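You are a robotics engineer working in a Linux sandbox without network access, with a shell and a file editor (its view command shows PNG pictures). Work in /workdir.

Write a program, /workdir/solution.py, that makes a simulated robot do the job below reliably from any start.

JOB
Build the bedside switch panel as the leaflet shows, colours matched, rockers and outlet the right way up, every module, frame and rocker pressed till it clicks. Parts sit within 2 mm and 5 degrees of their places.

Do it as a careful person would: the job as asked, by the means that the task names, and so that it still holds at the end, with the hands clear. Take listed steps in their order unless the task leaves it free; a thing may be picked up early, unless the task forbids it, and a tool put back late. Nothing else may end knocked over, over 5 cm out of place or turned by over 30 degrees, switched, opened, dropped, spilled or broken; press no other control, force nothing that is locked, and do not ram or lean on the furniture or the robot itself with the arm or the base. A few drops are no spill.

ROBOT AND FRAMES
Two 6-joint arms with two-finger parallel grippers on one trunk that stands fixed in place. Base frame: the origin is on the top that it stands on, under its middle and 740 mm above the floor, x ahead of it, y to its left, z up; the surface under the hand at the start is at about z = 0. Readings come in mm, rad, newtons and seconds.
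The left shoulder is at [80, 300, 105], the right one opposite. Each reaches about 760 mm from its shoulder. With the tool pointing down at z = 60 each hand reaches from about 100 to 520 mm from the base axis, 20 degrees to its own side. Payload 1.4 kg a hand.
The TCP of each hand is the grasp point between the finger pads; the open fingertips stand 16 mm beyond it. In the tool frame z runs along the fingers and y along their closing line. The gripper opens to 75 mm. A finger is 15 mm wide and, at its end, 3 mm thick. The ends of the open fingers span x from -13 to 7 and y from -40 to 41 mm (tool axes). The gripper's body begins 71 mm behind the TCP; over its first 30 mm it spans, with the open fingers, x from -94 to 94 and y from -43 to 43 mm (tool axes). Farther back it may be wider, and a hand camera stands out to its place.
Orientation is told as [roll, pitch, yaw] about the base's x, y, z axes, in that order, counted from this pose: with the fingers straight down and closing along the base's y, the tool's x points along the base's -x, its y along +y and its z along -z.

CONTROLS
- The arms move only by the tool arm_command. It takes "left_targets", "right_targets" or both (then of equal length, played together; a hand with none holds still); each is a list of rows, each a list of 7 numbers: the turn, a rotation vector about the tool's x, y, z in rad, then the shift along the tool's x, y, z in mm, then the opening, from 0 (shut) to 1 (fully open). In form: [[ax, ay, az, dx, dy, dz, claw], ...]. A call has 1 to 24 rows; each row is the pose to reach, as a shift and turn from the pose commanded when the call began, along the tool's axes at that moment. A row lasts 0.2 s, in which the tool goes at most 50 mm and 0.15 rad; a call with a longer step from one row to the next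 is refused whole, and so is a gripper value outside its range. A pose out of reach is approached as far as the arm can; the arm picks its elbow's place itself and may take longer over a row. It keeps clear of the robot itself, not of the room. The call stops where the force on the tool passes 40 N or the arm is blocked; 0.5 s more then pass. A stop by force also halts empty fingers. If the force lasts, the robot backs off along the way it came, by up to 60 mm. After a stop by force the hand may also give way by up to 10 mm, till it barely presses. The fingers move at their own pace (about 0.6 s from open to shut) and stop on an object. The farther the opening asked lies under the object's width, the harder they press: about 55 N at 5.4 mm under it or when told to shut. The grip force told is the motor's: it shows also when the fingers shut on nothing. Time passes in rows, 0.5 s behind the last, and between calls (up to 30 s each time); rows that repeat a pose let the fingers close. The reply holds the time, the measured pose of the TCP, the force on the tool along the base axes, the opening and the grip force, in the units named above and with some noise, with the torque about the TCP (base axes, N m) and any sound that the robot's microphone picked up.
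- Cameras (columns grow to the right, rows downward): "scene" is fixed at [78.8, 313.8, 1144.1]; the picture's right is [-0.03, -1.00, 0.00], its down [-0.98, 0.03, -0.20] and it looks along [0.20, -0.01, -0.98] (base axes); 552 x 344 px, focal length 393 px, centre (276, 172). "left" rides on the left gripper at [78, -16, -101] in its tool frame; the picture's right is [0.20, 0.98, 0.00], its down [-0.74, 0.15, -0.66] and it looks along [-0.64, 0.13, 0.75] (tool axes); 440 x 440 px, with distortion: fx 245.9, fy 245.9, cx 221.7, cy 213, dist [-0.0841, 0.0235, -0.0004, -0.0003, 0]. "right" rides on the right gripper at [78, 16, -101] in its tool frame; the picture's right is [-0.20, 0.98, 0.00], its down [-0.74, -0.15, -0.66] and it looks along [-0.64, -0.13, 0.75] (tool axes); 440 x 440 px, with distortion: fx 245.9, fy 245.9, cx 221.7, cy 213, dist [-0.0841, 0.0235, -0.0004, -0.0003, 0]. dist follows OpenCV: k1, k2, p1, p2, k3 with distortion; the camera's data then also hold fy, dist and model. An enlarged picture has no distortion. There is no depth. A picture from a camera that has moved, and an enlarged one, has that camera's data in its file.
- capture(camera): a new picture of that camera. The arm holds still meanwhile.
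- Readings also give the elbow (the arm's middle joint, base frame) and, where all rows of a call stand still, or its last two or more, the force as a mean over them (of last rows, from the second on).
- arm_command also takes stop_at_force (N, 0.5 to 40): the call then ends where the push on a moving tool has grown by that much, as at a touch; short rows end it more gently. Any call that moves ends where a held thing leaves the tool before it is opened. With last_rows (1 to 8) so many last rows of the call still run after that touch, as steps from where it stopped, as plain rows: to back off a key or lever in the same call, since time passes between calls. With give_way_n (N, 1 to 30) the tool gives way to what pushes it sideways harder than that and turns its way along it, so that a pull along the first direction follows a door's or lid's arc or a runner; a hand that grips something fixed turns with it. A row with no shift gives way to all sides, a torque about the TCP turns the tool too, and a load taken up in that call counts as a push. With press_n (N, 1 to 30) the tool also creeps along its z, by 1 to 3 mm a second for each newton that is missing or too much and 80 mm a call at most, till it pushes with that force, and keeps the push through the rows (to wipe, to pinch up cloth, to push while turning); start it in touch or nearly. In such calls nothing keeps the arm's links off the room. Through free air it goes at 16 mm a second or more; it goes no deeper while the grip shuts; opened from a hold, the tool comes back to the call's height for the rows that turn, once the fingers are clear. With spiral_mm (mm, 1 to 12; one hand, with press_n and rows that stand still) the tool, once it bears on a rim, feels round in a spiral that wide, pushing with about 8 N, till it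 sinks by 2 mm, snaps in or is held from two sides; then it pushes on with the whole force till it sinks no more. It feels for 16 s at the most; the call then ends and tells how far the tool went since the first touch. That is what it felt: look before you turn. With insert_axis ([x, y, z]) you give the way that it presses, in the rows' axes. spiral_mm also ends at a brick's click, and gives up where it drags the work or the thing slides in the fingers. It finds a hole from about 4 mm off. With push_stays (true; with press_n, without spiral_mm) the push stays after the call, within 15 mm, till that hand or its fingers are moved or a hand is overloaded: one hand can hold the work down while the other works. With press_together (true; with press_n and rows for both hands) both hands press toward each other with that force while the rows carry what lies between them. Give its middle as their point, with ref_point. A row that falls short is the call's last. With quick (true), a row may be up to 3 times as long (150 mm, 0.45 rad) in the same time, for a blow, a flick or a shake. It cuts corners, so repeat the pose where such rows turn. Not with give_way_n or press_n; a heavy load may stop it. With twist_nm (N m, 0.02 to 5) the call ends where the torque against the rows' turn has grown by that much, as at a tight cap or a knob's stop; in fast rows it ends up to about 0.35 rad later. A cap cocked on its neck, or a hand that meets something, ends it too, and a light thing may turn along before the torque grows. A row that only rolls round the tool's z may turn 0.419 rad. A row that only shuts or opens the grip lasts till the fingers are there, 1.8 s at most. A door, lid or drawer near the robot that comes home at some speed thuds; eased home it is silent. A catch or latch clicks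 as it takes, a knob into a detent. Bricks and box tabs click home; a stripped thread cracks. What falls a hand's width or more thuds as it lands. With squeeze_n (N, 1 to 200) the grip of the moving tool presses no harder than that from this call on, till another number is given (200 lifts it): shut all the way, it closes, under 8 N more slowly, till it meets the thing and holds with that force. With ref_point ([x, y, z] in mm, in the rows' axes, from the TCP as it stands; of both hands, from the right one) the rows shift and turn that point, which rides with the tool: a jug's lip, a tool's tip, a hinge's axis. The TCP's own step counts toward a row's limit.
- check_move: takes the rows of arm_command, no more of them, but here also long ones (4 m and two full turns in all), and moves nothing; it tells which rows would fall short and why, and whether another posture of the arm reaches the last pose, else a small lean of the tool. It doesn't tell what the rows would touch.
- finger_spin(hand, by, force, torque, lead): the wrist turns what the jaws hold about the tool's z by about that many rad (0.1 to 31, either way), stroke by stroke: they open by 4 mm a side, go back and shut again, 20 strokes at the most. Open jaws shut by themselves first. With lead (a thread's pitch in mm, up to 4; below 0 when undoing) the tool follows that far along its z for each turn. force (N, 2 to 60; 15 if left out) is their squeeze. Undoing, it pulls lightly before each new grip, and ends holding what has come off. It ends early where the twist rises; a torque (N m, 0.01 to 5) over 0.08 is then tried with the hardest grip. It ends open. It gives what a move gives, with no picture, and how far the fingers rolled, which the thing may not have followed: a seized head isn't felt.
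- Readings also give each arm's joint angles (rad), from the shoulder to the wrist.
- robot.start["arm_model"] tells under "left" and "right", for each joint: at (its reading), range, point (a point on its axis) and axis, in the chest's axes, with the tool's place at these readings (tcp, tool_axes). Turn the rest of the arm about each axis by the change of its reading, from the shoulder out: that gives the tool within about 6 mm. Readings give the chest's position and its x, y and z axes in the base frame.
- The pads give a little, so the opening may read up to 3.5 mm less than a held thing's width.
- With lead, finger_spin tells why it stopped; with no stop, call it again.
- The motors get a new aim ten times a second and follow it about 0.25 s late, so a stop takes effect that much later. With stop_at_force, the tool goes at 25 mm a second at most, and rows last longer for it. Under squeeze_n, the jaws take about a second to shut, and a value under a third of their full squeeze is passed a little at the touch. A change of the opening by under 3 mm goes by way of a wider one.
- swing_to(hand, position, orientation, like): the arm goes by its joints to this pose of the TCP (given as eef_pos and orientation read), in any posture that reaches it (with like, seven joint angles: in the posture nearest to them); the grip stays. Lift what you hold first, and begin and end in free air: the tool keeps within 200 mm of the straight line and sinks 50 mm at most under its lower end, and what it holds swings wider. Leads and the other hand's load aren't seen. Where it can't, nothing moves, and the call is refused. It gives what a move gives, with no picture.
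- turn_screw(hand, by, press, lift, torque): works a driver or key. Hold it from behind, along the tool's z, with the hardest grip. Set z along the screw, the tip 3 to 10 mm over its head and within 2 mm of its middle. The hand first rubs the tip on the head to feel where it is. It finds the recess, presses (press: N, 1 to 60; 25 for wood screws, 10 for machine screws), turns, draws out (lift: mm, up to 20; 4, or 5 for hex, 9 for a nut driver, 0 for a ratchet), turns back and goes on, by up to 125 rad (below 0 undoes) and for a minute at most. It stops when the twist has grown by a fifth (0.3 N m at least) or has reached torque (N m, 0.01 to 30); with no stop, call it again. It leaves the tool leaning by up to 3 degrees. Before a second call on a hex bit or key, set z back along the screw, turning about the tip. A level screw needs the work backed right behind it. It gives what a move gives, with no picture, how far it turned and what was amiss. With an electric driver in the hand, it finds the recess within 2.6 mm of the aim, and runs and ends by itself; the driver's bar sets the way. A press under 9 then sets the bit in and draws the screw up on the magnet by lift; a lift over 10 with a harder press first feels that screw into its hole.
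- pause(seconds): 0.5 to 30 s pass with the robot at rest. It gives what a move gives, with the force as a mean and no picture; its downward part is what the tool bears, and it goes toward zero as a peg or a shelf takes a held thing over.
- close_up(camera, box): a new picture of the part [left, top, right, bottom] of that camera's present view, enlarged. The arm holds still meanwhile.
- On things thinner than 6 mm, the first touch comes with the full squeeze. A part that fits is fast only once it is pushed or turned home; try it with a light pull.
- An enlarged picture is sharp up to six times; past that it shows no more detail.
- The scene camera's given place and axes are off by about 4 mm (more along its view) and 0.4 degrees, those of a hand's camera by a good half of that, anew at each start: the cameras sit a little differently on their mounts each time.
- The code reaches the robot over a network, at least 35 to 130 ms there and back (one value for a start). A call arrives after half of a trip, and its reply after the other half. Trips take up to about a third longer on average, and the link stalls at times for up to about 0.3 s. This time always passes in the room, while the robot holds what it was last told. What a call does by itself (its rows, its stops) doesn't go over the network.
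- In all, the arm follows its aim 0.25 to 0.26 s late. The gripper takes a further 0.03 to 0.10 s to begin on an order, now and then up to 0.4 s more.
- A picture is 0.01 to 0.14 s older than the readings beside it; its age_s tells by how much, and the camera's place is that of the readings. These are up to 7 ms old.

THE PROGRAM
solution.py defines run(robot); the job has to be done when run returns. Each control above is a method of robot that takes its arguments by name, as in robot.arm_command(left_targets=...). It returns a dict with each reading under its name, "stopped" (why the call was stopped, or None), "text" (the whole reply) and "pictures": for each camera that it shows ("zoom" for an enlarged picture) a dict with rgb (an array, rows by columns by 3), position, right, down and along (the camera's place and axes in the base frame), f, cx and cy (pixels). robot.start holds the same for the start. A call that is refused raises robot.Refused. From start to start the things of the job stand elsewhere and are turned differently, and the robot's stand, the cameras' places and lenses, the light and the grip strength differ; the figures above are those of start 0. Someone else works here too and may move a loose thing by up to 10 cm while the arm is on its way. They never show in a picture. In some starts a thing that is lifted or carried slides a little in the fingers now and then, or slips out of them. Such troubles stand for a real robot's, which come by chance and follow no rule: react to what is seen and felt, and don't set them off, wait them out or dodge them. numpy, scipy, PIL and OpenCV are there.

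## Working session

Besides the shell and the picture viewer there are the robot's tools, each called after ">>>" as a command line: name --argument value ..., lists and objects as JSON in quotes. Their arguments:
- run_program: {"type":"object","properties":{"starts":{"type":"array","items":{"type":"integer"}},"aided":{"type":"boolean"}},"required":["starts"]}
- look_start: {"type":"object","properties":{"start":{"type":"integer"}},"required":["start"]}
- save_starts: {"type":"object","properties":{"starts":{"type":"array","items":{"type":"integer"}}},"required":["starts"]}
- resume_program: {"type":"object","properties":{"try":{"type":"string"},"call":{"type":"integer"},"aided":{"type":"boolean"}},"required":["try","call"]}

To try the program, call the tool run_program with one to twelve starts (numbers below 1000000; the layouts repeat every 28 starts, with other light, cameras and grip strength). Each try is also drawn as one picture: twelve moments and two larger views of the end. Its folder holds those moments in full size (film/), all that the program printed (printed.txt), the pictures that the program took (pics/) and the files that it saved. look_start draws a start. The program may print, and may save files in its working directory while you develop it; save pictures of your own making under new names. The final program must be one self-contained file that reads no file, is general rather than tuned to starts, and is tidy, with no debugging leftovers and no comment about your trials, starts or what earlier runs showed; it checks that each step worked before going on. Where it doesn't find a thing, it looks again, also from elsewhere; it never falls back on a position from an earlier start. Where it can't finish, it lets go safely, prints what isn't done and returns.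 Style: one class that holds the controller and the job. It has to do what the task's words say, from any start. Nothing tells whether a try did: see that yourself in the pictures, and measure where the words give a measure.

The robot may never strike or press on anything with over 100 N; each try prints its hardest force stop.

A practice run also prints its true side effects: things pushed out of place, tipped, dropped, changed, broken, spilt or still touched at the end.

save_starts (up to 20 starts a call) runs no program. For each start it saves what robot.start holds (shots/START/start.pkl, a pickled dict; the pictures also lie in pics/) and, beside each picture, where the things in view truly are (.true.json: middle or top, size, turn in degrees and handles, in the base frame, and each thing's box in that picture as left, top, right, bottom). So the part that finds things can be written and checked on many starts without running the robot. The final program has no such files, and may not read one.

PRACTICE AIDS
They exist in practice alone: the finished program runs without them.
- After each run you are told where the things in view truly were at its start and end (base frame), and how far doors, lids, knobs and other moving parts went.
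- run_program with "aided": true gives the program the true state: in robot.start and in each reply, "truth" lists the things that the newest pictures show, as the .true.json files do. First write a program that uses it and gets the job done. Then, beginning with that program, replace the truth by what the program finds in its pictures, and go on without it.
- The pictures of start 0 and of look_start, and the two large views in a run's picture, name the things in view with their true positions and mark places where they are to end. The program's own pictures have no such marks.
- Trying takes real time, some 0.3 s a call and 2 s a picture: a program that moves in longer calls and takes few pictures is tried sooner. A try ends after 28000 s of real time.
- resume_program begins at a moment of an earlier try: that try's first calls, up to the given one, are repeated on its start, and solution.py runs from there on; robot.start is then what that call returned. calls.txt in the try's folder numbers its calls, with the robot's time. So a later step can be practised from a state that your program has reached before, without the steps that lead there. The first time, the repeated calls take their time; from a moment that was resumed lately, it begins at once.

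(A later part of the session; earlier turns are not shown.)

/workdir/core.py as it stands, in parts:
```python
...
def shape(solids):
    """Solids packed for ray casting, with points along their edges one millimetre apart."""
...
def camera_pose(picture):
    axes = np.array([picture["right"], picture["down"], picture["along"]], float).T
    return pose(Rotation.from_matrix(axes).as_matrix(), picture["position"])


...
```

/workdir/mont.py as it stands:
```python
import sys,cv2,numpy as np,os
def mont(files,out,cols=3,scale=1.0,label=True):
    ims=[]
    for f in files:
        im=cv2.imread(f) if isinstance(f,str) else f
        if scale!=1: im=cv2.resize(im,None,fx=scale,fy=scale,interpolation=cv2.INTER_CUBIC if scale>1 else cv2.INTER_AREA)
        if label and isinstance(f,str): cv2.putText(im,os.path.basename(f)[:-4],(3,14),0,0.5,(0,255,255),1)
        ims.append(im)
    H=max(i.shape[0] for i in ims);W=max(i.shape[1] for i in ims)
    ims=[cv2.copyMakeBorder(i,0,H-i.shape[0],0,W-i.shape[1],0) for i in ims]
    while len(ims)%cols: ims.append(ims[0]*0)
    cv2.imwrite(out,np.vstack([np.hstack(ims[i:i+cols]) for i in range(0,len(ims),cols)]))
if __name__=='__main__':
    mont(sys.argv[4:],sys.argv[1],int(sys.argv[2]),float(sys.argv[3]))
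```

>>> run_program --starts '[7022,7020,7026,7019,7013,7012,7001,7003,7006,7008,7025,7027]' --aided false

```text
start 7022: the program ran to its end; ended at 1441 s after 605 calls; force stops 0; side effects: none; picture: runs/042_start7022/film.png
truly, at the start (base frame, mm): switch box middle [290.0, 10.0, 26.0], turned -90.0 degrees; red switch module middle [139.0, 186.0, 18.0], turned -176.0 degrees; do-not-disturb rocker middle [305.0, -316.0, 5.0], turned 145.0 degrees; green switch module middle [574.0, 297.0, 18.0], turned 115.0 degrees; make-up-room rocker middle [271.0, -229.0, 5.0], turned 165.0 degrees; blue switch module middle [353.0, 253.0, 18.0], turned -94.0 degrees; bed lamp rocker middle [234.0, -338.0, 5.0], turned 145.0 degrees; yellow switch module middle [145.0, 326.0, 18.0], turned -55.0 degrees; desk lamp rocker middle [383.0, -221.0, 5.0], turned 4.0 degrees; grey switch module middle [397.0, 164.0, 18.0], turned -94.0 degrees; master rocker middle [446.0, -281.0, 5.0], turned 143.0 degrees; outlet module middle [468.0, 386.0, 18.0], turned 152.0 degrees; cover frame middle [481.0, 198.0, 6.0], turned -93.0 degrees; cover frame middle [458.0, 64.0, 6.0], turned 113.0 degrees; cover frame middle [423.0, -59.0, 6.0], turned -93.0 degrees; cover frame middle [457.0, -168.0, 6.0], turned -96.0 degrees
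truly, at the end (base frame, mm): switch box middle [290.0, 10.0, 26.0], turned -90.0 degrees; do-not-disturb rocker middle [291.0, 150.0, 65.0], turned -91.0 degrees; green switch module middle [290.0, 127.0, 46.0], turned -90.0 degrees; make-up-room rocker middle [290.0, 127.0, 65.0], turned -91.0 degrees; blue switch module middle [290.0, 64.0, 46.0], turned 90.0 degrees; bed lamp rocker middle [290.0, 64.0, 65.0], turned -90.0 degrees; yellow switch module middle [290.0, 41.0, 46.0], turned -90.0 degrees; desk lamp rocker middle [290.0, 41.0, 65.0], turned -90.0 degrees; grey switch module middle [290.0, -33.0, 46.0], turned -90.0 degrees; master rocker middle [290.0, -33.0, 65.0], turned -90.0 degrees; outlet module middle [289.0, -119.0, 46.0], turned -90.0 degrees; cover frame middle [290.0, 139.0, 58.0], turned 90.0 degrees; cover frame middle [290.0, 53.0, 58.0], turned 0.0 degrees; cover frame middle [290.0, -33.0, 58.0], turned -90.0 degrees; cover frame middle [289.0, -119.0, 58.0], turned 179.0 degrees; drip grid middle [322.0, -423.0, 13.0], turned 0.0 degrees
The panel is built.

start 7020: the program ran to its end; ended at 1113 s after 528 calls; force stops 0; side effects: none; picture: runs/042_start7020/film.png
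truly, at the start (base frame, mm): switch box middle [270.0, 93.0, 26.0], turned -93.0 degrees; red switch module middle [240.0, 329.0, 18.0], turned -115.0 degrees; do-not-disturb rocker middle [373.0, -268.0, 5.0], turned -149.0 degrees; green switch module middle [291.0, 389.0, 18.0], turned -78.0 degrees; make-up-room rocker middle [123.0, -5.0, 5.0], turned 77.0 degrees; blue switch module middle [575.0, 361.0, 18.0], turned 0.0 degrees; bed lamp rocker middle [85.0, -177.0, 5.0], turned -163.0 degrees; desk lamp rocker middle [283.0, -178.0, 5.0], turned -31.0 degrees; grey switch module middle [354.0, 348.0, 18.0], turned -94.0 degrees; master rocker middle [477.0, -178.0, 5.0], turned -91.0 degrees; outlet module middle [430.0, 411.0, 18.0], turned -119.0 degrees; cover frame middle [437.0, 282.0, 6.0], turned -90.0 degrees; cover frame middle [436.0, 180.0, 6.0], turned -90.0 degrees; cover frame middle [430.0, 61.0, 6.0], turned -101.0 degrees; cover frame middle [412.0, -63.0, 6.0], turned -92.0 degrees; body wash bottle middle [412.0, -395.0, 65.0], turned -90.0 degrees
truly, at the end (base frame, mm): switch box middle [270.0, 93.0, 26.0], turned -93.0 degrees; do-not-disturb rocker middle [278.0, 233.0, 65.0], turned -93.0 degrees; make-up-room rocker middle [276.0, 210.0, 65.0], turned -94.0 degrees; blue switch module middle [273.0, 147.0, 46.0], turned -92.0 degrees; bed lamp rocker middle [41.0, -217.0, 5.0], turned -160.0 degrees; yellow switch module middle [272.0, 124.0, 46.0], turned 87.0 degrees; desk lamp rocker middle [283.0, -178.0, 5.0], turned -31.0 degrees; grey switch module middle [268.0, 50.0, 46.0], turned 87.0 degrees; outlet module middle [264.0, -36.0, 46.0], turned -93.0 degrees; cover frame middle [277.0, 222.0, 58.0], turned -93.0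 degrees; cover frame middle [273.0, 136.0, 58.0], turned 87.0 degrees; cover frame middle [268.0, 50.0, 58.0], turned 87.0 degrees; cover frame middle [264.0, -36.0, 58.0], turned -93.0 degrees; leaflet middle [612.0, 86.0, 133.0], turned -96.0 degrees
blue rocker: there is no grasp for it
blue rocker: there is no grasp for it
blue rocker: there is no grasp for it
blue rocker: there is no grasp for it
blue rocker: there is no grasp for it
blue rocker: there is no grasp for it
blue rocker: there is no grasp for it
blue rocker: there is no grasp for it
blue rocker: there is no grasp for it
blue rocker: there is no grasp for it
Not done: blue rocker, yellow rocker, grey rocker

start 7026: the program ran to its end; ended at 1217 s after 575 calls; force stops 0; side effects: none; picture: runs/042_start7026/film.png
truly, at the start (base frame, mm): switch box middle [275.0, 103.0, 26.0], turned -92.0 degrees; red switch module middle [245.0, 337.0, 18.0], turned -72.0 degrees; do-not-disturb rocker middle [328.0, -221.0, 5.0], turned -173.0 degrees; green switch module middle [557.0, 350.0, 18.0], turned 166.0 degrees; make-up-room rocker middle [98.0, -25.0, 5.0], turned 4.0 degrees; blue switch module middle [450.0, 377.0, 18.0], turned -114.0 degrees; bed lamp rocker middle [103.0, -162.0, 5.0], turned 24.0 degrees; yellow switch module middle [202.0, 448.0, 18.0], turned -123.0 degrees; desk lamp rocker middle [245.0, -142.0, 5.0], turned 24.0 degrees; grey switch module middle [277.0, 400.0, 18.0], turned -105.0 degrees; master rocker middle [396.0, -227.0, 5.0], turned 16.0 degrees; outlet module middle [303.0, 482.0, 18.0], turned -81.0 degrees; cover frame middle [472.0, 289.0, 6.0], turned -162.0 degrees; cover frame middle [411.0, 160.0, 6.0], turned -6.0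 degrees; cover frame middle [437.0, 39.0, 6.0], turned -87.0 degrees; cover frame middle [434.0, -77.0, 6.0], turned -76.0 degrees
truly, at the end (base frame, mm): switch box middle [275.0, 103.0, 26.0], turned -92.0 degrees; red switch module middle [279.0, 244.0, 46.0], turned 88.0 degrees; do-not-disturb rocker middle [279.0, 244.0, 65.0], turned -92.0 degrees; green switch module middle [279.0, 221.0, 46.0], turned 88.0 degrees; make-up-room rocker middle [279.0, 221.0, 65.0], turned -92.0 degrees; blue switch module middle [277.0, 158.0, 46.0], turned 89.0 degrees; bed lamp rocker middle [277.0, 158.0, 65.0], turned -92.0 degrees; yellow switch module middle [276.0, 135.0, 46.0], turned 88.0 degrees; desk lamp rocker middle [276.0, 135.0, 65.0], turned -92.0 degrees; grey switch module middle [273.0, 60.0, 46.0], turned 88.0 degrees; master rocker middle [273.0, 60.0, 65.0], turned -92.0 degrees; outlet module middle [271.0, -25.0, 46.0], turned -92.0 degrees; cover frame middle [279.0, 232.0, 58.0], turned 178.0 degrees; cover frame middle [276.0, 146.0, 58.0], turned 177.0 degrees; cover frame middle [273.0, 60.0, 58.0], turned 178.0 degrees; cover frame middle [271.0, -25.0, 58.0], turned -92.0 degrees
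blue rocker: left arm: left hand out of reach, approached as far as the arm can
The panel is built.

start 7019: the program ran to its end; ended at 1396 s after 625 calls; force stops 0; side effects: none; picture: runs/042_start7019/film.png
truly, at the start (base frame, mm): switch box middle [297.0, 16.0, 26.0], turned -88.0 degrees; red switch module middle [203.0, 272.0, 18.0], turned -112.0 degrees; do-not-disturb rocker middle [355.0, -324.0, 5.0], turned -40.0 degrees; green switch module middle [398.0, 286.0, 18.0], turned 25.0 degrees; make-up-room rocker middle [153.0, -167.0, 5.0], turned -147.0 degrees; blue switch module middle [504.0, 292.0, 18.0], turned 131.0 degrees; bed lamp rocker middle [263.0, -275.0, 5.0], turned -97.0 degrees; yellow switch module middle [263.0, 355.0, 18.0], turned 56.0 degrees; desk lamp rocker middle [386.0, -255.0, 5.0], turned -26.0 degrees; grey switch module middle [317.0, 283.0, 18.0], turned -55.0 degrees; master rocker middle [495.0, -297.0, 5.0], turned -59.0 degrees; outlet module middle [355.0, 384.0, 18.0], turned -122.0 degrees; cover frame middle [446.0, 181.0, 6.0], turned 22.0 degrees; cover frame middle [424.0, 67.0, 6.0], turned -90.0 degrees; cover frame middle [454.0, -43.0, 6.0], turned -74.0 degrees; cover frame middle [455.0, -153.0, 6.0], turned -91.0 degrees
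truly, at the end (base frame, mm): switch box middle [297.0, 16.0, 26.0], turned -88.0 degrees; red switch module middle [294.0, 157.0, 46.0], turned 92.0 degrees; do-not-disturb rocker middle [294.0, 157.0, 65.0], turned -90.0 degrees; green switch module middle [294.0, 134.0, 46.0], turned -88.0 degrees; make-up-room rocker middle [294.0, 134.0, 65.0], turned -89.0 degrees; blue switch module middle [296.0, 71.0, 46.0], turned 92.0 degrees; bed lamp rocker middle [296.0, 71.0, 65.0], turned -88.0 degrees; yellow switch module middle [297.0, 48.0, 46.0], turned -88.0 degrees; desk lamp rocker middle [297.0, 48.0, 65.0], turned -88.0 degrees; grey switch module middle [298.0, -27.0, 46.0], turned -88.0 degrees; master rocker middle [298.0, -27.0, 65.0], turned -87.0 degrees; outlet module middle [301.0, -113.0, 46.0], turned -89.0 degrees; cover frame middle [294.0, 145.0, 58.0], turned 2.0 degrees; cover frame middle [296.0, 59.0, 58.0], turned -178.0 degrees; cover frame middle [298.0, -27.0, 58.0], turned -88.0 degrees; cover frame middle [301.0, -113.0, 58.0], turned -89.0 degrees
green rocker: the fingers missed it
The panel is built.

start 7013: the program ran to its end; ended at 1336 s after 619 calls; force stops 0; side effects: none; picture: runs/042_start7013/film.png
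truly, at the start (base frame, mm): switch box middle [285.0, 119.0, 26.0], turned -92.0 degrees; red switch module middle [235.0, 358.0, 18.0], turned 33.0 degrees; do-not-disturb rocker middle [381.0, -266.0, 5.0], turned 113.0 degrees; green switch module middle [441.0, 461.0, 18.0], turned -73.0 degrees; make-up-room rocker middle [297.0, -189.0, 5.0], turned -53.0 degrees; blue switch module middle [455.0, 363.0, 18.0], turned 62.0 degrees; bed lamp rocker middle [250.0, -127.0, 5.0], turned 100.0 degrees; yellow switch module middle [66.0, 477.0, 18.0], turned 128.0 degrees; desk lamp rocker middle [355.0, -153.0, 5.0], turned -166.0 degrees; grey switch module middle [355.0, 402.0, 18.0], turned -83.0 degrees; master rocker middle [554.0, -148.0, 5.0], turned 111.0 degrees; outlet module middle [285.0, 473.0, 18.0], turned 81.0 degrees; cover frame middle [425.0, 279.0, 6.0], turned -98.0 degrees; cover frame middle [437.0, 168.0, 6.0], turned -90.0 degrees; cover frame middle [440.0, 53.0, 6.0], turned 116.0 degrees; cover frame middle [437.0, -62.0, 6.0], turned -90.0 degrees
truly, at the end (base frame, mm): switch box middle [285.0, 119.0, 26.0], turned -92.0 degrees; do-not-disturb rocker middle [289.0, 259.0, 65.0], turned -93.0 degrees; make-up-room rocker middle [288.0, 236.0, 65.0], turned -92.0 degrees; bed lamp rocker middle [286.0, 173.0, 65.0], turned -92.0 degrees; desk lamp rocker middle [285.0, 150.0, 65.0], turned -92.0 degrees; grey switch module middle [284.0, 76.0, 46.0], turned 88.0 degrees; master rocker middle [284.0, 76.0, 65.0], turned -92.0 degrees; outlet module middle [281.0, -10.0, 46.0], turned -92.0 degrees; cover frame middle [289.0, 248.0, 58.0], turned 87.0 degrees; cover frame middle [286.0, 162.0, 58.0], turned 88.0 degrees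; cover frame middle [284.0, 76.0, 58.0], turned 88.0 degrees; cover frame middle [281.0, -10.0, 58.0], turned -92.0 degrees; conditioner bottle middle [332.0, -395.0, 65.0], turned -90.0 degrees; body wash bottle middle [412.0, -395.0, 65.0], turned -90.0 degrees; drip grid middle [322.0, -323.0, 13.0], turned 0.0 degrees; shampoo bottle middle [252.0, -395.0, 65.0], turned -90.0 degrees
The panel is built.

start 7012: the program ran to its end; ended at 1353 s after 597 calls; force stops 0; side effects: none; picture: runs/042_start7012/film.png
truly, at the start (base frame, mm): switch box middle [297.0, 110.0, 26.0], turned -90.0 degrees; red switch module middle [189.0, 397.0, 18.0], turned 87.0 degrees; do-not-disturb rocker middle [368.0, -244.0, 5.0], turned -72.0 degrees; green switch module middle [455.0, 450.0, 18.0], turned -105.0 degrees; make-up-room rocker middle [121.0, -71.0, 5.0], turned -129.0 degrees; blue switch module middle [478.0, 361.0, 18.0], turned 95.0 degrees; bed lamp rocker middle [243.0, -169.0, 5.0], turned 22.0 degrees; yellow switch module middle [100.0, 474.0, 18.0], turned -8.0 degrees; desk lamp rocker middle [312.0, -167.0, 5.0], turned 115.0 degrees; grey switch module middle [328.0, 383.0, 18.0], turned -95.0 degrees; master rocker middle [465.0, -173.0, 5.0], turned -74.0 degrees; outlet module middle [335.0, 451.0, 18.0], turned -90.0 degrees; cover frame middle [451.0, 281.0, 6.0], turned -75.0 degrees; cover frame middle [460.0, 163.0, 6.0], turned -96.0 degrees; cover frame middle [437.0, 53.0, 6.0], turned -90.0 degrees; cover frame middle [450.0, -63.0, 6.0], turned 61.0 degrees
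truly, at the end (base frame, mm): switch box middle [297.0, 110.0, 26.0], turned -90.0 degrees; do-not-disturb rocker middle [297.0, 250.0, 65.0], turned -90.0 degrees; make-up-room rocker middle [297.0, 228.0, 65.0], turned -90.0 degrees; bed lamp rocker middle [297.0, 164.0, 65.0], turned -91.0 degrees; desk lamp rocker middle [297.0, 142.0, 65.0], turned -90.0 degrees; grey switch module middle [297.0, 67.0, 46.0], turned 90.0 degrees; master rocker middle [297.0, 67.0, 65.0], turned -90.0 degrees; outlet module middle [297.0, -19.0, 46.0], turned -90.0 degrees; cover frame middle [297.0, 239.0, 58.0], turned -180.0 degrees; cover frame middle [297.0, 153.0, 58.0], turned 90.0 degrees; cover frame middle [297.0, 67.0, 58.0], turned 180.0 degrees; cover frame middle [297.0, -19.0, 58.0], turned 89.0 degrees; conditioner bottle middle [332.0, -395.0, 65.0], turned -90.0 degrees; drip grid middle [322.0, -323.0, 13.0], turned 0.0 degrees; shampoo bottle middle [252.0, -395.0, 65.0], turned -90.0 degrees; body wash bottle middle [412.0, -395.0, 65.0], turned -90.0 degrees
blue rocker: the left hand does not reach there
grey rocker: the fingers missed it
The panel is built.

start 7001: the program ran to its end; ended at 1102 s after 527 calls; force stops 0; side effects: none; picture: runs/042_start7001/film.png
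truly, at the start (base frame, mm): switch box middle [264.0, 301.0, 26.0], turned -97.0 degrees; red switch module middle [151.0, 559.0, 18.0], turned -63.0 degrees; do-not-disturb rocker middle [370.0, -44.0, 5.0], turned 82.0 degrees; green switch module middle [492.0, 687.0, 18.0], turned -136.0 degrees; make-up-room rocker middle [114.0, 111.0, 5.0], turned -76.0 degrees; blue switch module middle [496.0, 612.0, 18.0], turned 51.0 degrees; bed lamp rocker middle [228.0, 17.0, 5.0], turned -3.0 degrees; yellow switch module middle [214.0, 563.0, 18.0], turned 10.0 degrees; desk lamp rocker middle [295.0, 54.0, 5.0], turned 62.0 degrees; grey switch module middle [368.0, 558.0, 18.0], turned -102.0 degrees; master rocker middle [434.0, 27.0, 5.0], turned -155.0 degrees; outlet module middle [329.0, 668.0, 18.0], turned -37.0 degrees; cover frame middle [455.0, 493.0, 6.0], turned 1.0 degrees; cover frame middle [462.0, 381.0, 6.0], turned -99.0 degrees; cover frame middle [452.0, 263.0, 6.0], turned -79.0 degrees; cover frame middle [416.0, 148.0, 6.0], turned -99.0 degrees
truly, at the end (base frame, mm): switch box middle [264.0, 301.0, 26.0], turned -97.0 degrees; red switch module middle [281.0, 440.0, 46.0], turned -97.0 degrees; do-not-disturb rocker middle [281.0, 440.0, 65.0], turned -97.0 degrees; green switch module middle [278.0, 418.0, 46.0], turned -97.0 degrees; make-up-room rocker middle [279.0, 418.0, 65.0], turned -97.0 degrees; blue switch module middle [271.0, 355.0, 46.0], turned 83.0 degrees; bed lamp rocker middle [271.0, 355.0, 65.0], turned -97.0 degrees; yellow switch module middle [268.0, 332.0, 46.0], turned -96.0 degrees; desk lamp rocker middle [268.0, 332.0, 65.0], turned -97.0 degrees; grey switch module middle [259.0, 258.0, 46.0],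 turned 83.0 degrees; master rocker middle [259.0, 258.0, 65.0], turned -97.0 degrees; outlet module middle [249.0, 173.0, 46.0], turned -97.0 degrees; cover frame middle [280.0, 429.0, 58.0], turned -7.0 degrees; cover frame middle [270.0, 344.0, 58.0], turned 83.0 degrees; cover frame middle [259.0, 258.0, 58.0], turned 173.0 degrees; cover frame middle [249.0, 173.0, 58.0], turned 83.0 degrees
frame 2: left arm: stopped in row 9 (left hand): the held thing left the tool; the commanded pose is now the measured one
frame 2: left arm: stopped in row 7 (left hand): the held thing left the tool; the commanded pose is now the measured one
The panel is built.

start 7003: the program ran to its end; ended at 1382 s after 619 calls; force stops 0; side effects: none; picture: runs/042_start7003/film.png
truly, at the start (base frame, mm): switch box middle [252.0, 421.0, 26.0], turned -84.0 degrees; red switch module middle [252.0, 679.0, 18.0], turned 96.0 degrees; do-not-disturb rocker middle [391.0, 116.0, 5.0], turned -10.0 degrees; green switch module middle [493.0, 748.0, 18.0], turned -116.0 degrees; make-up-room rocker middle [218.0, 171.0, 5.0], turned -29.0 degrees; blue switch module middle [409.0, 761.0, 18.0], turned -137.0 degrees; bed lamp rocker middle [172.0, 26.0, 5.0], turned 85.0 degrees; yellow switch module middle [114.0, 668.0, 18.0], turned 40.0 degrees; desk lamp rocker middle [329.0, 148.0, 5.0], turned -91.0 degrees; grey switch module middle [407.0, 679.0, 18.0], turned -99.0 degrees; master rocker middle [478.0, 84.0, 5.0], turned -45.0 degrees; outlet module middle [330.0, 762.0, 18.0], turned 173.0 degrees; cover frame middle [453.0, 573.0, 6.0], turned -86.0 degrees; cover frame middle [474.0, 455.0, 6.0], turned -87.0 degrees; cover frame middle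 [444.0, 348.0, 6.0], turned 7.0 degrees; cover frame middle [445.0, 234.0, 6.0], turned -80.0 degrees
truly, at the end (base frame, mm): switch box middle [252.0, 421.0, 26.0], turned -84.0 degrees; red switch module middle [237.0, 561.0, 46.0], turned 96.0 degrees; do-not-disturb rocker middle [237.0, 561.0, 65.0], turned -84.0 degrees; green switch module middle [239.0, 538.0, 46.0], turned 96.0 degrees; make-up-room rocker middle [239.0, 538.0, 65.0], turned -84.0 degrees; blue switch module middle [246.0, 475.0, 46.0], turned 96.0 degrees; bed lamp rocker middle [246.0, 475.0, 65.0], turned -84.0 degrees; yellow switch module middle [249.0, 453.0, 46.0], turned 97.0 degrees; desk lamp rocker middle [249.0, 453.0, 65.0], turned -84.0 degrees; grey switch module middle [256.0, 379.0, 46.0], turned -84.0 degrees; master rocker middle [256.0, 379.0, 65.0], turned -84.0 degrees; outlet module middle [266.0, 293.0, 46.0], turned -84.0 degrees; cover frame middle [238.0, 550.0, 58.0], turned -84.0 degrees; cover frame middle [247.0, 464.0, 58.0], turned -84.0 degrees; cover frame middle [256.0, 379.0, 58.0], turned -84.0 degrees; cover frame middle [266.0, 293.0, 58.0], turned -174.0 degrees
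The panel is built.

start 7006: the program ran to its end; ended at 1361 s after 581 calls; force stops 0; side effects: none; picture: runs/042_start7006/film.png
truly, at the start (base frame, mm): switch box middle [223.0, 105.0, 26.0], turned -101.0 degrees; red switch module middle [227.0, 352.0, 18.0], turned 94.0 degrees; do-not-disturb rocker middle [205.0, -246.0, 5.0], turned -164.0 degrees; green switch module middle [373.0, 394.0, 18.0], turned -105.0 degrees; make-up-room rocker middle [113.0, -158.0, 5.0], turned -79.0 degrees; blue switch module middle [468.0, 450.0, 18.0], turned -87.0 degrees; bed lamp rocker middle [149.0, -203.0, 5.0], turned 92.0 degrees; desk lamp rocker middle [354.0, -160.0, 5.0], turned -172.0 degrees; grey switch module middle [311.0, 361.0, 18.0], turned -90.0 degrees; master rocker middle [425.0, -169.0, 5.0], turned 39.0 degrees; outlet module middle [355.0, 460.0, 18.0], turned 56.0 degrees; cover frame middle [456.0, 301.0, 6.0], turned -55.0 degrees; cover frame middle [475.0, 176.0, 6.0], turned -86.0 degrees; cover frame middle [404.0, 64.0, 6.0], turned 169.0 degrees; cover frame middle [432.0, -57.0, 6.0], turned -96.0 degrees; body wash bottle middle [412.0, -395.0, 65.0], turned -90.0 degrees
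truly, at the end (base frame, mm): switch box middle [223.0, 105.0, 26.0], turned -101.0 degrees; red switch module middle [249.0, 243.0, 46.0], turned -101.0 degrees; do-not-disturb rocker middle [249.0, 243.0, 65.0], turned -101.0 degrees; green switch module middle [245.0, 220.0, 46.0], turned 80.0 degrees; make-up-room rocker middle [245.0, 220.0, 65.0], turned -101.0 degrees; blue switch module middle [233.0, 158.0, 46.0], turned 80.0 degrees; bed lamp rocker middle [233.0, 158.0, 65.0], turned -101.0 degrees; yellow switch module middle [229.0, 136.0, 46.0], turned 79.0 degrees; desk lamp rocker middle [229.0, 136.0, 65.0], turned -101.0 degrees; grey switch module middle [215.0, 63.0, 46.0], turned 79.0 degrees; master rocker middle [215.0, 63.0, 65.0], turned -100.0 degrees; outlet module middle [199.0, -22.0, 46.0], turned -100.0 degrees; cover frame middle [247.0, 232.0, 58.0], turned 169.0 degrees; cover frame middle [231.0, 147.0, 58.0], turned 79.0 degrees; cover frame middle [215.0, 63.0, 58.0], turned -11.0 degrees; cover frame middle [199.0, -22.0, 58.0], turned -101.0 degrees
The panel is built.

start 7008: the program ran to its end; ended at 1269 s after 563 calls; force stops 0; side effects: none; picture: runs/042_start7008/film.png
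truly, at the start (base frame, mm): switch box middle [286.0, 13.0, 26.0], turned -91.0 degrees; red switch module middle [159.0, 169.0, 18.0], turned 8.0 degrees; do-not-disturb rocker middle [447.0, -261.0, 5.0], turned 79.0 degrees; green switch module middle [420.0, 378.0, 18.0], turned -173.0 degrees; make-up-room rocker middle [87.0, -79.0, 5.0], turned 128.0 degrees; blue switch module middle [461.0, 271.0, 18.0], turned -93.0 degrees; yellow switch module middle [178.0, 258.0, 18.0], turned -69.0 degrees; desk lamp rocker middle [237.0, -271.0, 5.0], turned -82.0 degrees; grey switch module middle [341.0, 256.0, 18.0], turned -145.0 degrees; master rocker middle [431.0, -325.0, 5.0], turned 81.0 degrees; outlet module middle [316.0, 371.0, 18.0], turned -115.0 degrees; cover frame middle [437.0, 187.0, 6.0], turned -83.0 degrees; cover frame middle [458.0, 72.0, 6.0], turned 175.0 degrees; cover frame middle [455.0, -34.0, 6.0], turned -85.0 degrees; cover frame middle [457.0, -187.0, 6.0], turned -2.0 degrees; drip grid middle [322.0, -423.0, 13.0], turned 0.0 degrees
truly, at the end (base frame, mm): switch box middle [286.0, 13.0, 26.0], turned -91.0 degrees; do-not-disturb rocker middle [289.0, 153.0, 65.0], turned -91.0 degrees; green switch module middle [289.0, 130.0, 46.0], turned 89.0 degrees; make-up-room rocker middle [289.0, 130.0, 65.0], turned -91.0 degrees; blue switch module middle [288.0, 67.0, 46.0], turned 89.0 degrees; bed lamp rocker middle [288.0, 67.0, 65.0], turned -92.0 degrees; yellow switch module middle [287.0, 44.0, 46.0], turned 89.0 degrees; desk lamp rocker middle [287.0, 44.0, 65.0], turned -91.0 degrees; grey switch module middle [285.0, -30.0, 46.0], turned -91.0 degrees; master rocker middle [285.0, -30.0, 65.0], turned -92.0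 degrees; outlet module middle [283.0, -116.0, 46.0], turned -91.0 degrees; cover frame middle [289.0, 142.0, 58.0], turned 178.0 degrees; cover frame middle [287.0, 56.0, 58.0], turned 179.0 degrees; cover frame middle [285.0, -30.0, 58.0], turned -91.0 degrees; cover frame middle [283.0, -116.0, 58.0], turned -2.0 degrees; drip grid middle [322.0, -423.0, 13.0], turned 0.0 degrees
The panel is built.

start 7025: the program ran to its end; ended at 1189 s after 568 calls; force stops 0; side effects: none; picture: runs/042_start7025/film.png
truly, at the start (base frame, mm): switch box middle [254.0, 320.0, 26.0], turned -75.0 degrees; red switch module middle [85.0, 441.0, 18.0], turned -4.0 degrees; do-not-disturb rocker middle [251.0, -7.0, 5.0], turned 176.0 degrees; green switch module middle [527.0, 674.0, 18.0], turned -84.0 degrees; make-up-room rocker middle [116.0, 163.0, 5.0], turned 1.0 degrees; blue switch module middle [498.0, 575.0, 18.0], turned -104.0 degrees; bed lamp rocker middle [137.0, 55.0, 5.0], turned 110.0 degrees; yellow switch module middle [209.0, 628.0, 18.0], turned 48.0 degrees; desk lamp rocker middle [283.0, 80.0, 5.0], turned -75.0 degrees; grey switch module middle [307.0, 586.0, 18.0], turned 165.0 degrees; master rocker middle [381.0, 1.0, 5.0], turned -99.0 degrees; outlet module middle [431.0, 636.0, 18.0], turned -19.0 degrees; cover frame middle [468.0, 483.0, 6.0], turned 98.0 degrees; cover frame middle [437.0, 364.0, 6.0], turned -101.0 degrees; cover frame middle [450.0, 250.0, 6.0], turned -79.0 degrees; cover frame middle [440.0, 137.0, 6.0], turned 169.0 degrees
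truly, at the end (base frame, mm): switch box middle [254.0, 320.0, 26.0], turned -75.0 degrees; red switch module middle [216.0, 455.0, 46.0], turned -75.0 degrees; do-not-disturb rocker middle [216.0, 455.0, 65.0], turned -75.0 degrees; green switch module middle [223.0, 433.0, 46.0], turned 105.0 degrees; make-up-room rocker middle [223.0, 433.0, 65.0], turned -74.0 degrees; blue switch module middle [240.0, 372.0, 46.0], turned 106.0 degrees; bed lamp rocker middle [240.0, 372.0, 65.0], turned -74.0 degrees; yellow switch module middle [245.0, 350.0, 46.0], turned -74.0 degrees; desk lamp rocker middle [246.0, 350.0, 65.0], turned -75.0 degrees; grey switch module middle [265.0, 278.0, 46.0], turned -75.0 degrees; master rocker middle [265.0, 278.0, 65.0], turned -75.0 degrees; outlet module middle [288.0, 195.0, 46.0], turned -75.0 degrees; cover frame middle [219.0, 444.0, 58.0], turned 105.0 degrees; cover frame middle [242.0, 361.0, 58.0], turned 106.0 degrees; cover frame middle [265.0, 278.0, 58.0], turned -165.0 degrees; cover frame middle [288.0, 195.0, 58.0], turned 16.0 degrees
green module: the left hand does not reach there
The panel is built.

start 7027: the program ran to its end; ended at 1221 s after 579 calls; force stops 0; side effects: none; picture: runs/042_start7027/film.png
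truly, at the start (base frame, mm): switch box middle [306.0, -7.0, 26.0], turned -88.0 degrees; red switch module middle [222.0, 266.0, 18.0], turned -107.0 degrees; do-not-disturb rocker middle [341.0, -352.0, 5.0], turned 96.0 degrees; green switch module middle [518.0, 337.0, 18.0], turned -68.0 degrees; make-up-room rocker middle [182.0, -310.0, 5.0], turned -98.0 degrees; blue switch module middle [446.0, 266.0, 18.0], turned 137.0 degrees; bed lamp rocker middle [174.0, -236.0, 5.0], turned 120.0 degrees; yellow switch module middle [220.0, 335.0, 18.0], turned -145.0 degrees; desk lamp rocker middle [312.0, -250.0, 5.0], turned -127.0 degrees; grey switch module middle [365.0, 244.0, 18.0], turned 101.0 degrees; master rocker middle [434.0, -263.0, 5.0], turned 11.0 degrees; outlet module middle [400.0, 344.0, 18.0], turned 169.0 degrees; cover frame middle [483.0, 170.0, 6.0], turned 176.0 degrees; cover frame middle [437.0, 68.0, 6.0], turned -90.0 degrees; cover frame middle [479.0, -44.0, 6.0], turned -162.0 degrees; cover frame middle [437.0, -162.0, 6.0], turned -90.0 degrees
truly, at the end (base frame, mm): switch box middle [306.0, -7.0, 26.0], turned -88.0 degrees; red switch module middle [301.0, 133.0, 46.0], turned 92.0 degrees; do-not-disturb rocker middle [301.0, 133.0, 65.0], turned -88.0 degrees; green switch module middle [302.0, 111.0, 46.0], turned 92.0 degrees; make-up-room rocker middle [302.0, 111.0, 65.0], turned -88.0 degrees; blue switch module middle [304.0, 47.0, 46.0], turned 92.0 degrees; bed lamp rocker middle [304.0, 47.0, 65.0], turned -88.0 degrees; yellow switch module middle [305.0, 25.0, 46.0], turned 92.0 degrees; desk lamp rocker middle [305.0, 25.0, 65.0], turned -88.0 degrees; grey switch module middle [308.0, -50.0, 46.0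], turned 92.0 degrees; master rocker middle [308.0, -50.0, 65.0], turned -88.0 degrees; outlet module middle [311.0, -136.0, 46.0], turned -88.0 degrees; cover frame middle [301.0, 122.0, 58.0], turned 2.0 degrees; cover frame middle [305.0, 36.0, 58.0], turned -178.0 degrees; cover frame middle [308.0, -50.0, 58.0], turned -178.0 degrees; cover frame middle [311.0, -136.0, 58.0], turned -88.0 degrees
red rocker: left arm: stopped in row 13 (left hand): the held thing left the tool; the commanded pose is now the measured one
The panel is built.
```

```bash
cd /workdir; python3 - <<'E'
import glob,json,cv2,numpy as np
from mont import mont
out=[]
for f in sorted(glob.glob('runs/042_start7020/pics/*.png')):
    j=json.load(open(f[:-4]+'.json')); 
    if 'position' not in j: continue
    R=np.array([j['right'],j['down'],j['along']]); X=R@(np.array([63,-197,5])-j['position'])
    im=cv2.imread(f); fl=j.get('f',j.get('fx')); 
    if X[2]<=0: continue
    p=X[:2]/X[2]*fl+[j['cx'],j['cy']]
    if 0<p[0]<im.shape[1] and 0<p[1]<im.shape[0]: out.append((f,p,fl/X[2]))
print([f[0][-13:-4] for f in out])
ims=[]
for f,p,s in out[:12]:
    im=cv2.imread(f); r=int(110*s); im=cv2.resize(cv2.getRectSubPix(im,(2*r,2*r),tuple(p)),(260,260),interpolation=cv2.INTER_CUBIC); cv2.putText(im,f[-13:-4],(3,14),0,0.5,(0,255,255),1); ims.append(im)
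mont(ims,'v/o.png',4)
E
grep -l leaflet shots/20/pics/*.true.json | head -1 | xargs -I{} python3 -c "
import json,sys
print([t for t in json.load(open('{}'))['things'] if 'leaflet' in t['name']])" | cut -c1-400
```

```text
['000_scene', '/006_zoom', '/008_left', '/012_zoom', '/014_zoom', '/043_zoom', '045_right', '053_right', '/065_left', '/164_zoom', '/168_zoom', '/172_zoom', '/174_zoom', '/178_zoom', '/181_zoom', '/217_zoom', '/224_zoom', '/354_zoom', '/358_zoom', '/361_zoom', '/364_zoom', '/393_zoom', '/396_zoom', '/399_zoom', '/402_zoom', '/405_zoom', '/505_zoom', '/540_zoom', '541_right', '/542_zoom', '/549_left', '/550_zoom', '/553_left', '/554_zoom', '/557_left', '/558_zoom', '/561_left', '/562_zoom', '/565_left', '/566_zoom', '/569_left', '/570_zoom', '/574_left', '/575_zoom', '/578_left', '/579_zoom', '/582_left', '/583_zoom']
```

View /workdir/v/o.png

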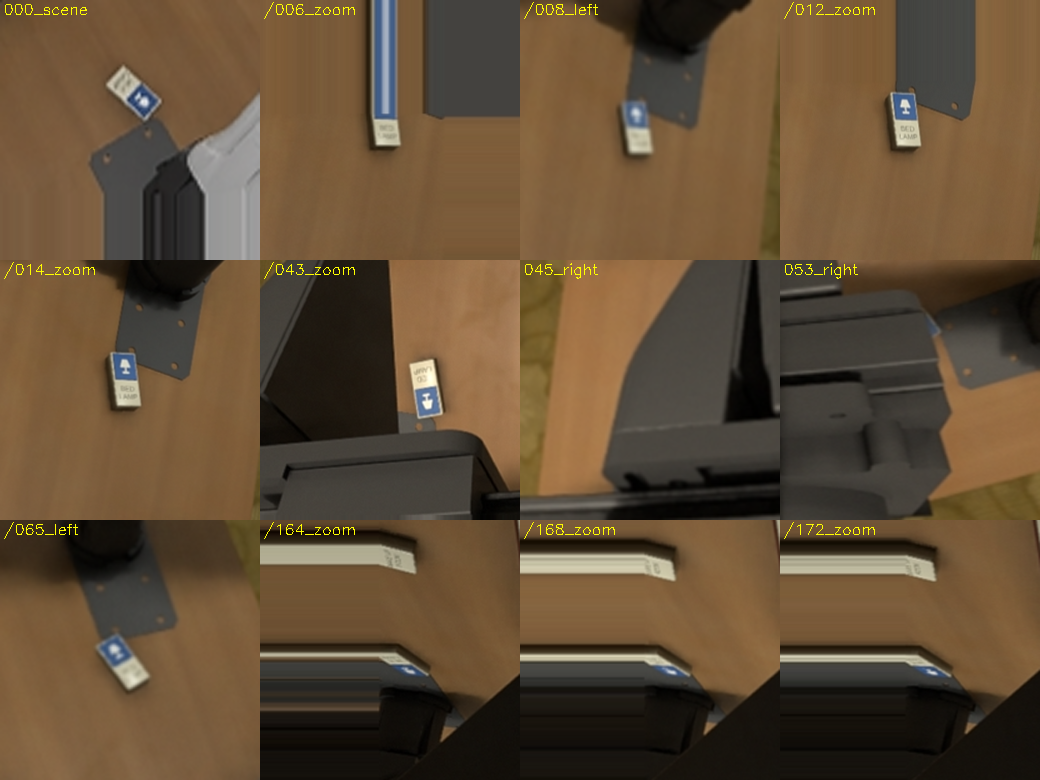

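```bash
cd /workdir && cmp solution.py old/solution_042.py && echo same && wc solution.py && ls runs/042_start7020 && ls runs/042_start7020/pics | grep png | tail -60 && cat runs/042_start7020/printed.txt | tail -40
```

```text
same
 1729 11682 93036 solution.py
calls.txt
film
film.png
pics
printed.txt
solution.py
317_zoom.png
320_zoom.png
323_zoom.png
327_zoom.png
329_zoom.png
345_zoom.png
350_zoom.png
354_zoom.png
358_zoom.png
361_zoom.png
364_zoom.png
382_zoom.png
388_zoom.png
393_zoom.png
396_zoom.png
399_zoom.png
402_zoom.png
405_zoom.png
422_zoom.png
428_zoom.png
431_zoom.png
433_zoom.png
436_zoom.png
439_zoom.png
443_zoom.png
459_zoom.png
465_zoom.png
478_zoom.png
483_zoom.png
486_zoom.png
490_zoom.png
493_zoom.png
500_zoom.png
505_zoom.png
509_zoom.png
513_zoom.png
516_zoom.png
519_zoom.png
522_zoom.png
540_zoom.png
541_right.png
542_zoom.png
549_left.png
550_zoom.png
553_left.png
554_zoom.png
557_left.png
558_zoom.png
561_left.png
562_zoom.png
565_left.png
566_zoom.png
569_left.png
570_zoom.png
574_left.png
575_zoom.png
578_left.png
579_zoom.png
582_left.png
583_zoom.png
blue rocker: there is no grasp for it
blue rocker: there is no grasp for it
blue rocker: there is no grasp for it
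blue rocker: there is no grasp for it
blue rocker: there is no grasp for it
blue rocker: there is no grasp for it
blue rocker: there is no grasp for it
blue rocker: there is no grasp for it
blue rocker: there is no grasp for it
blue rocker: there is no grasp for it
Not done: blue rocker, yellow rocker, grey rocker
```

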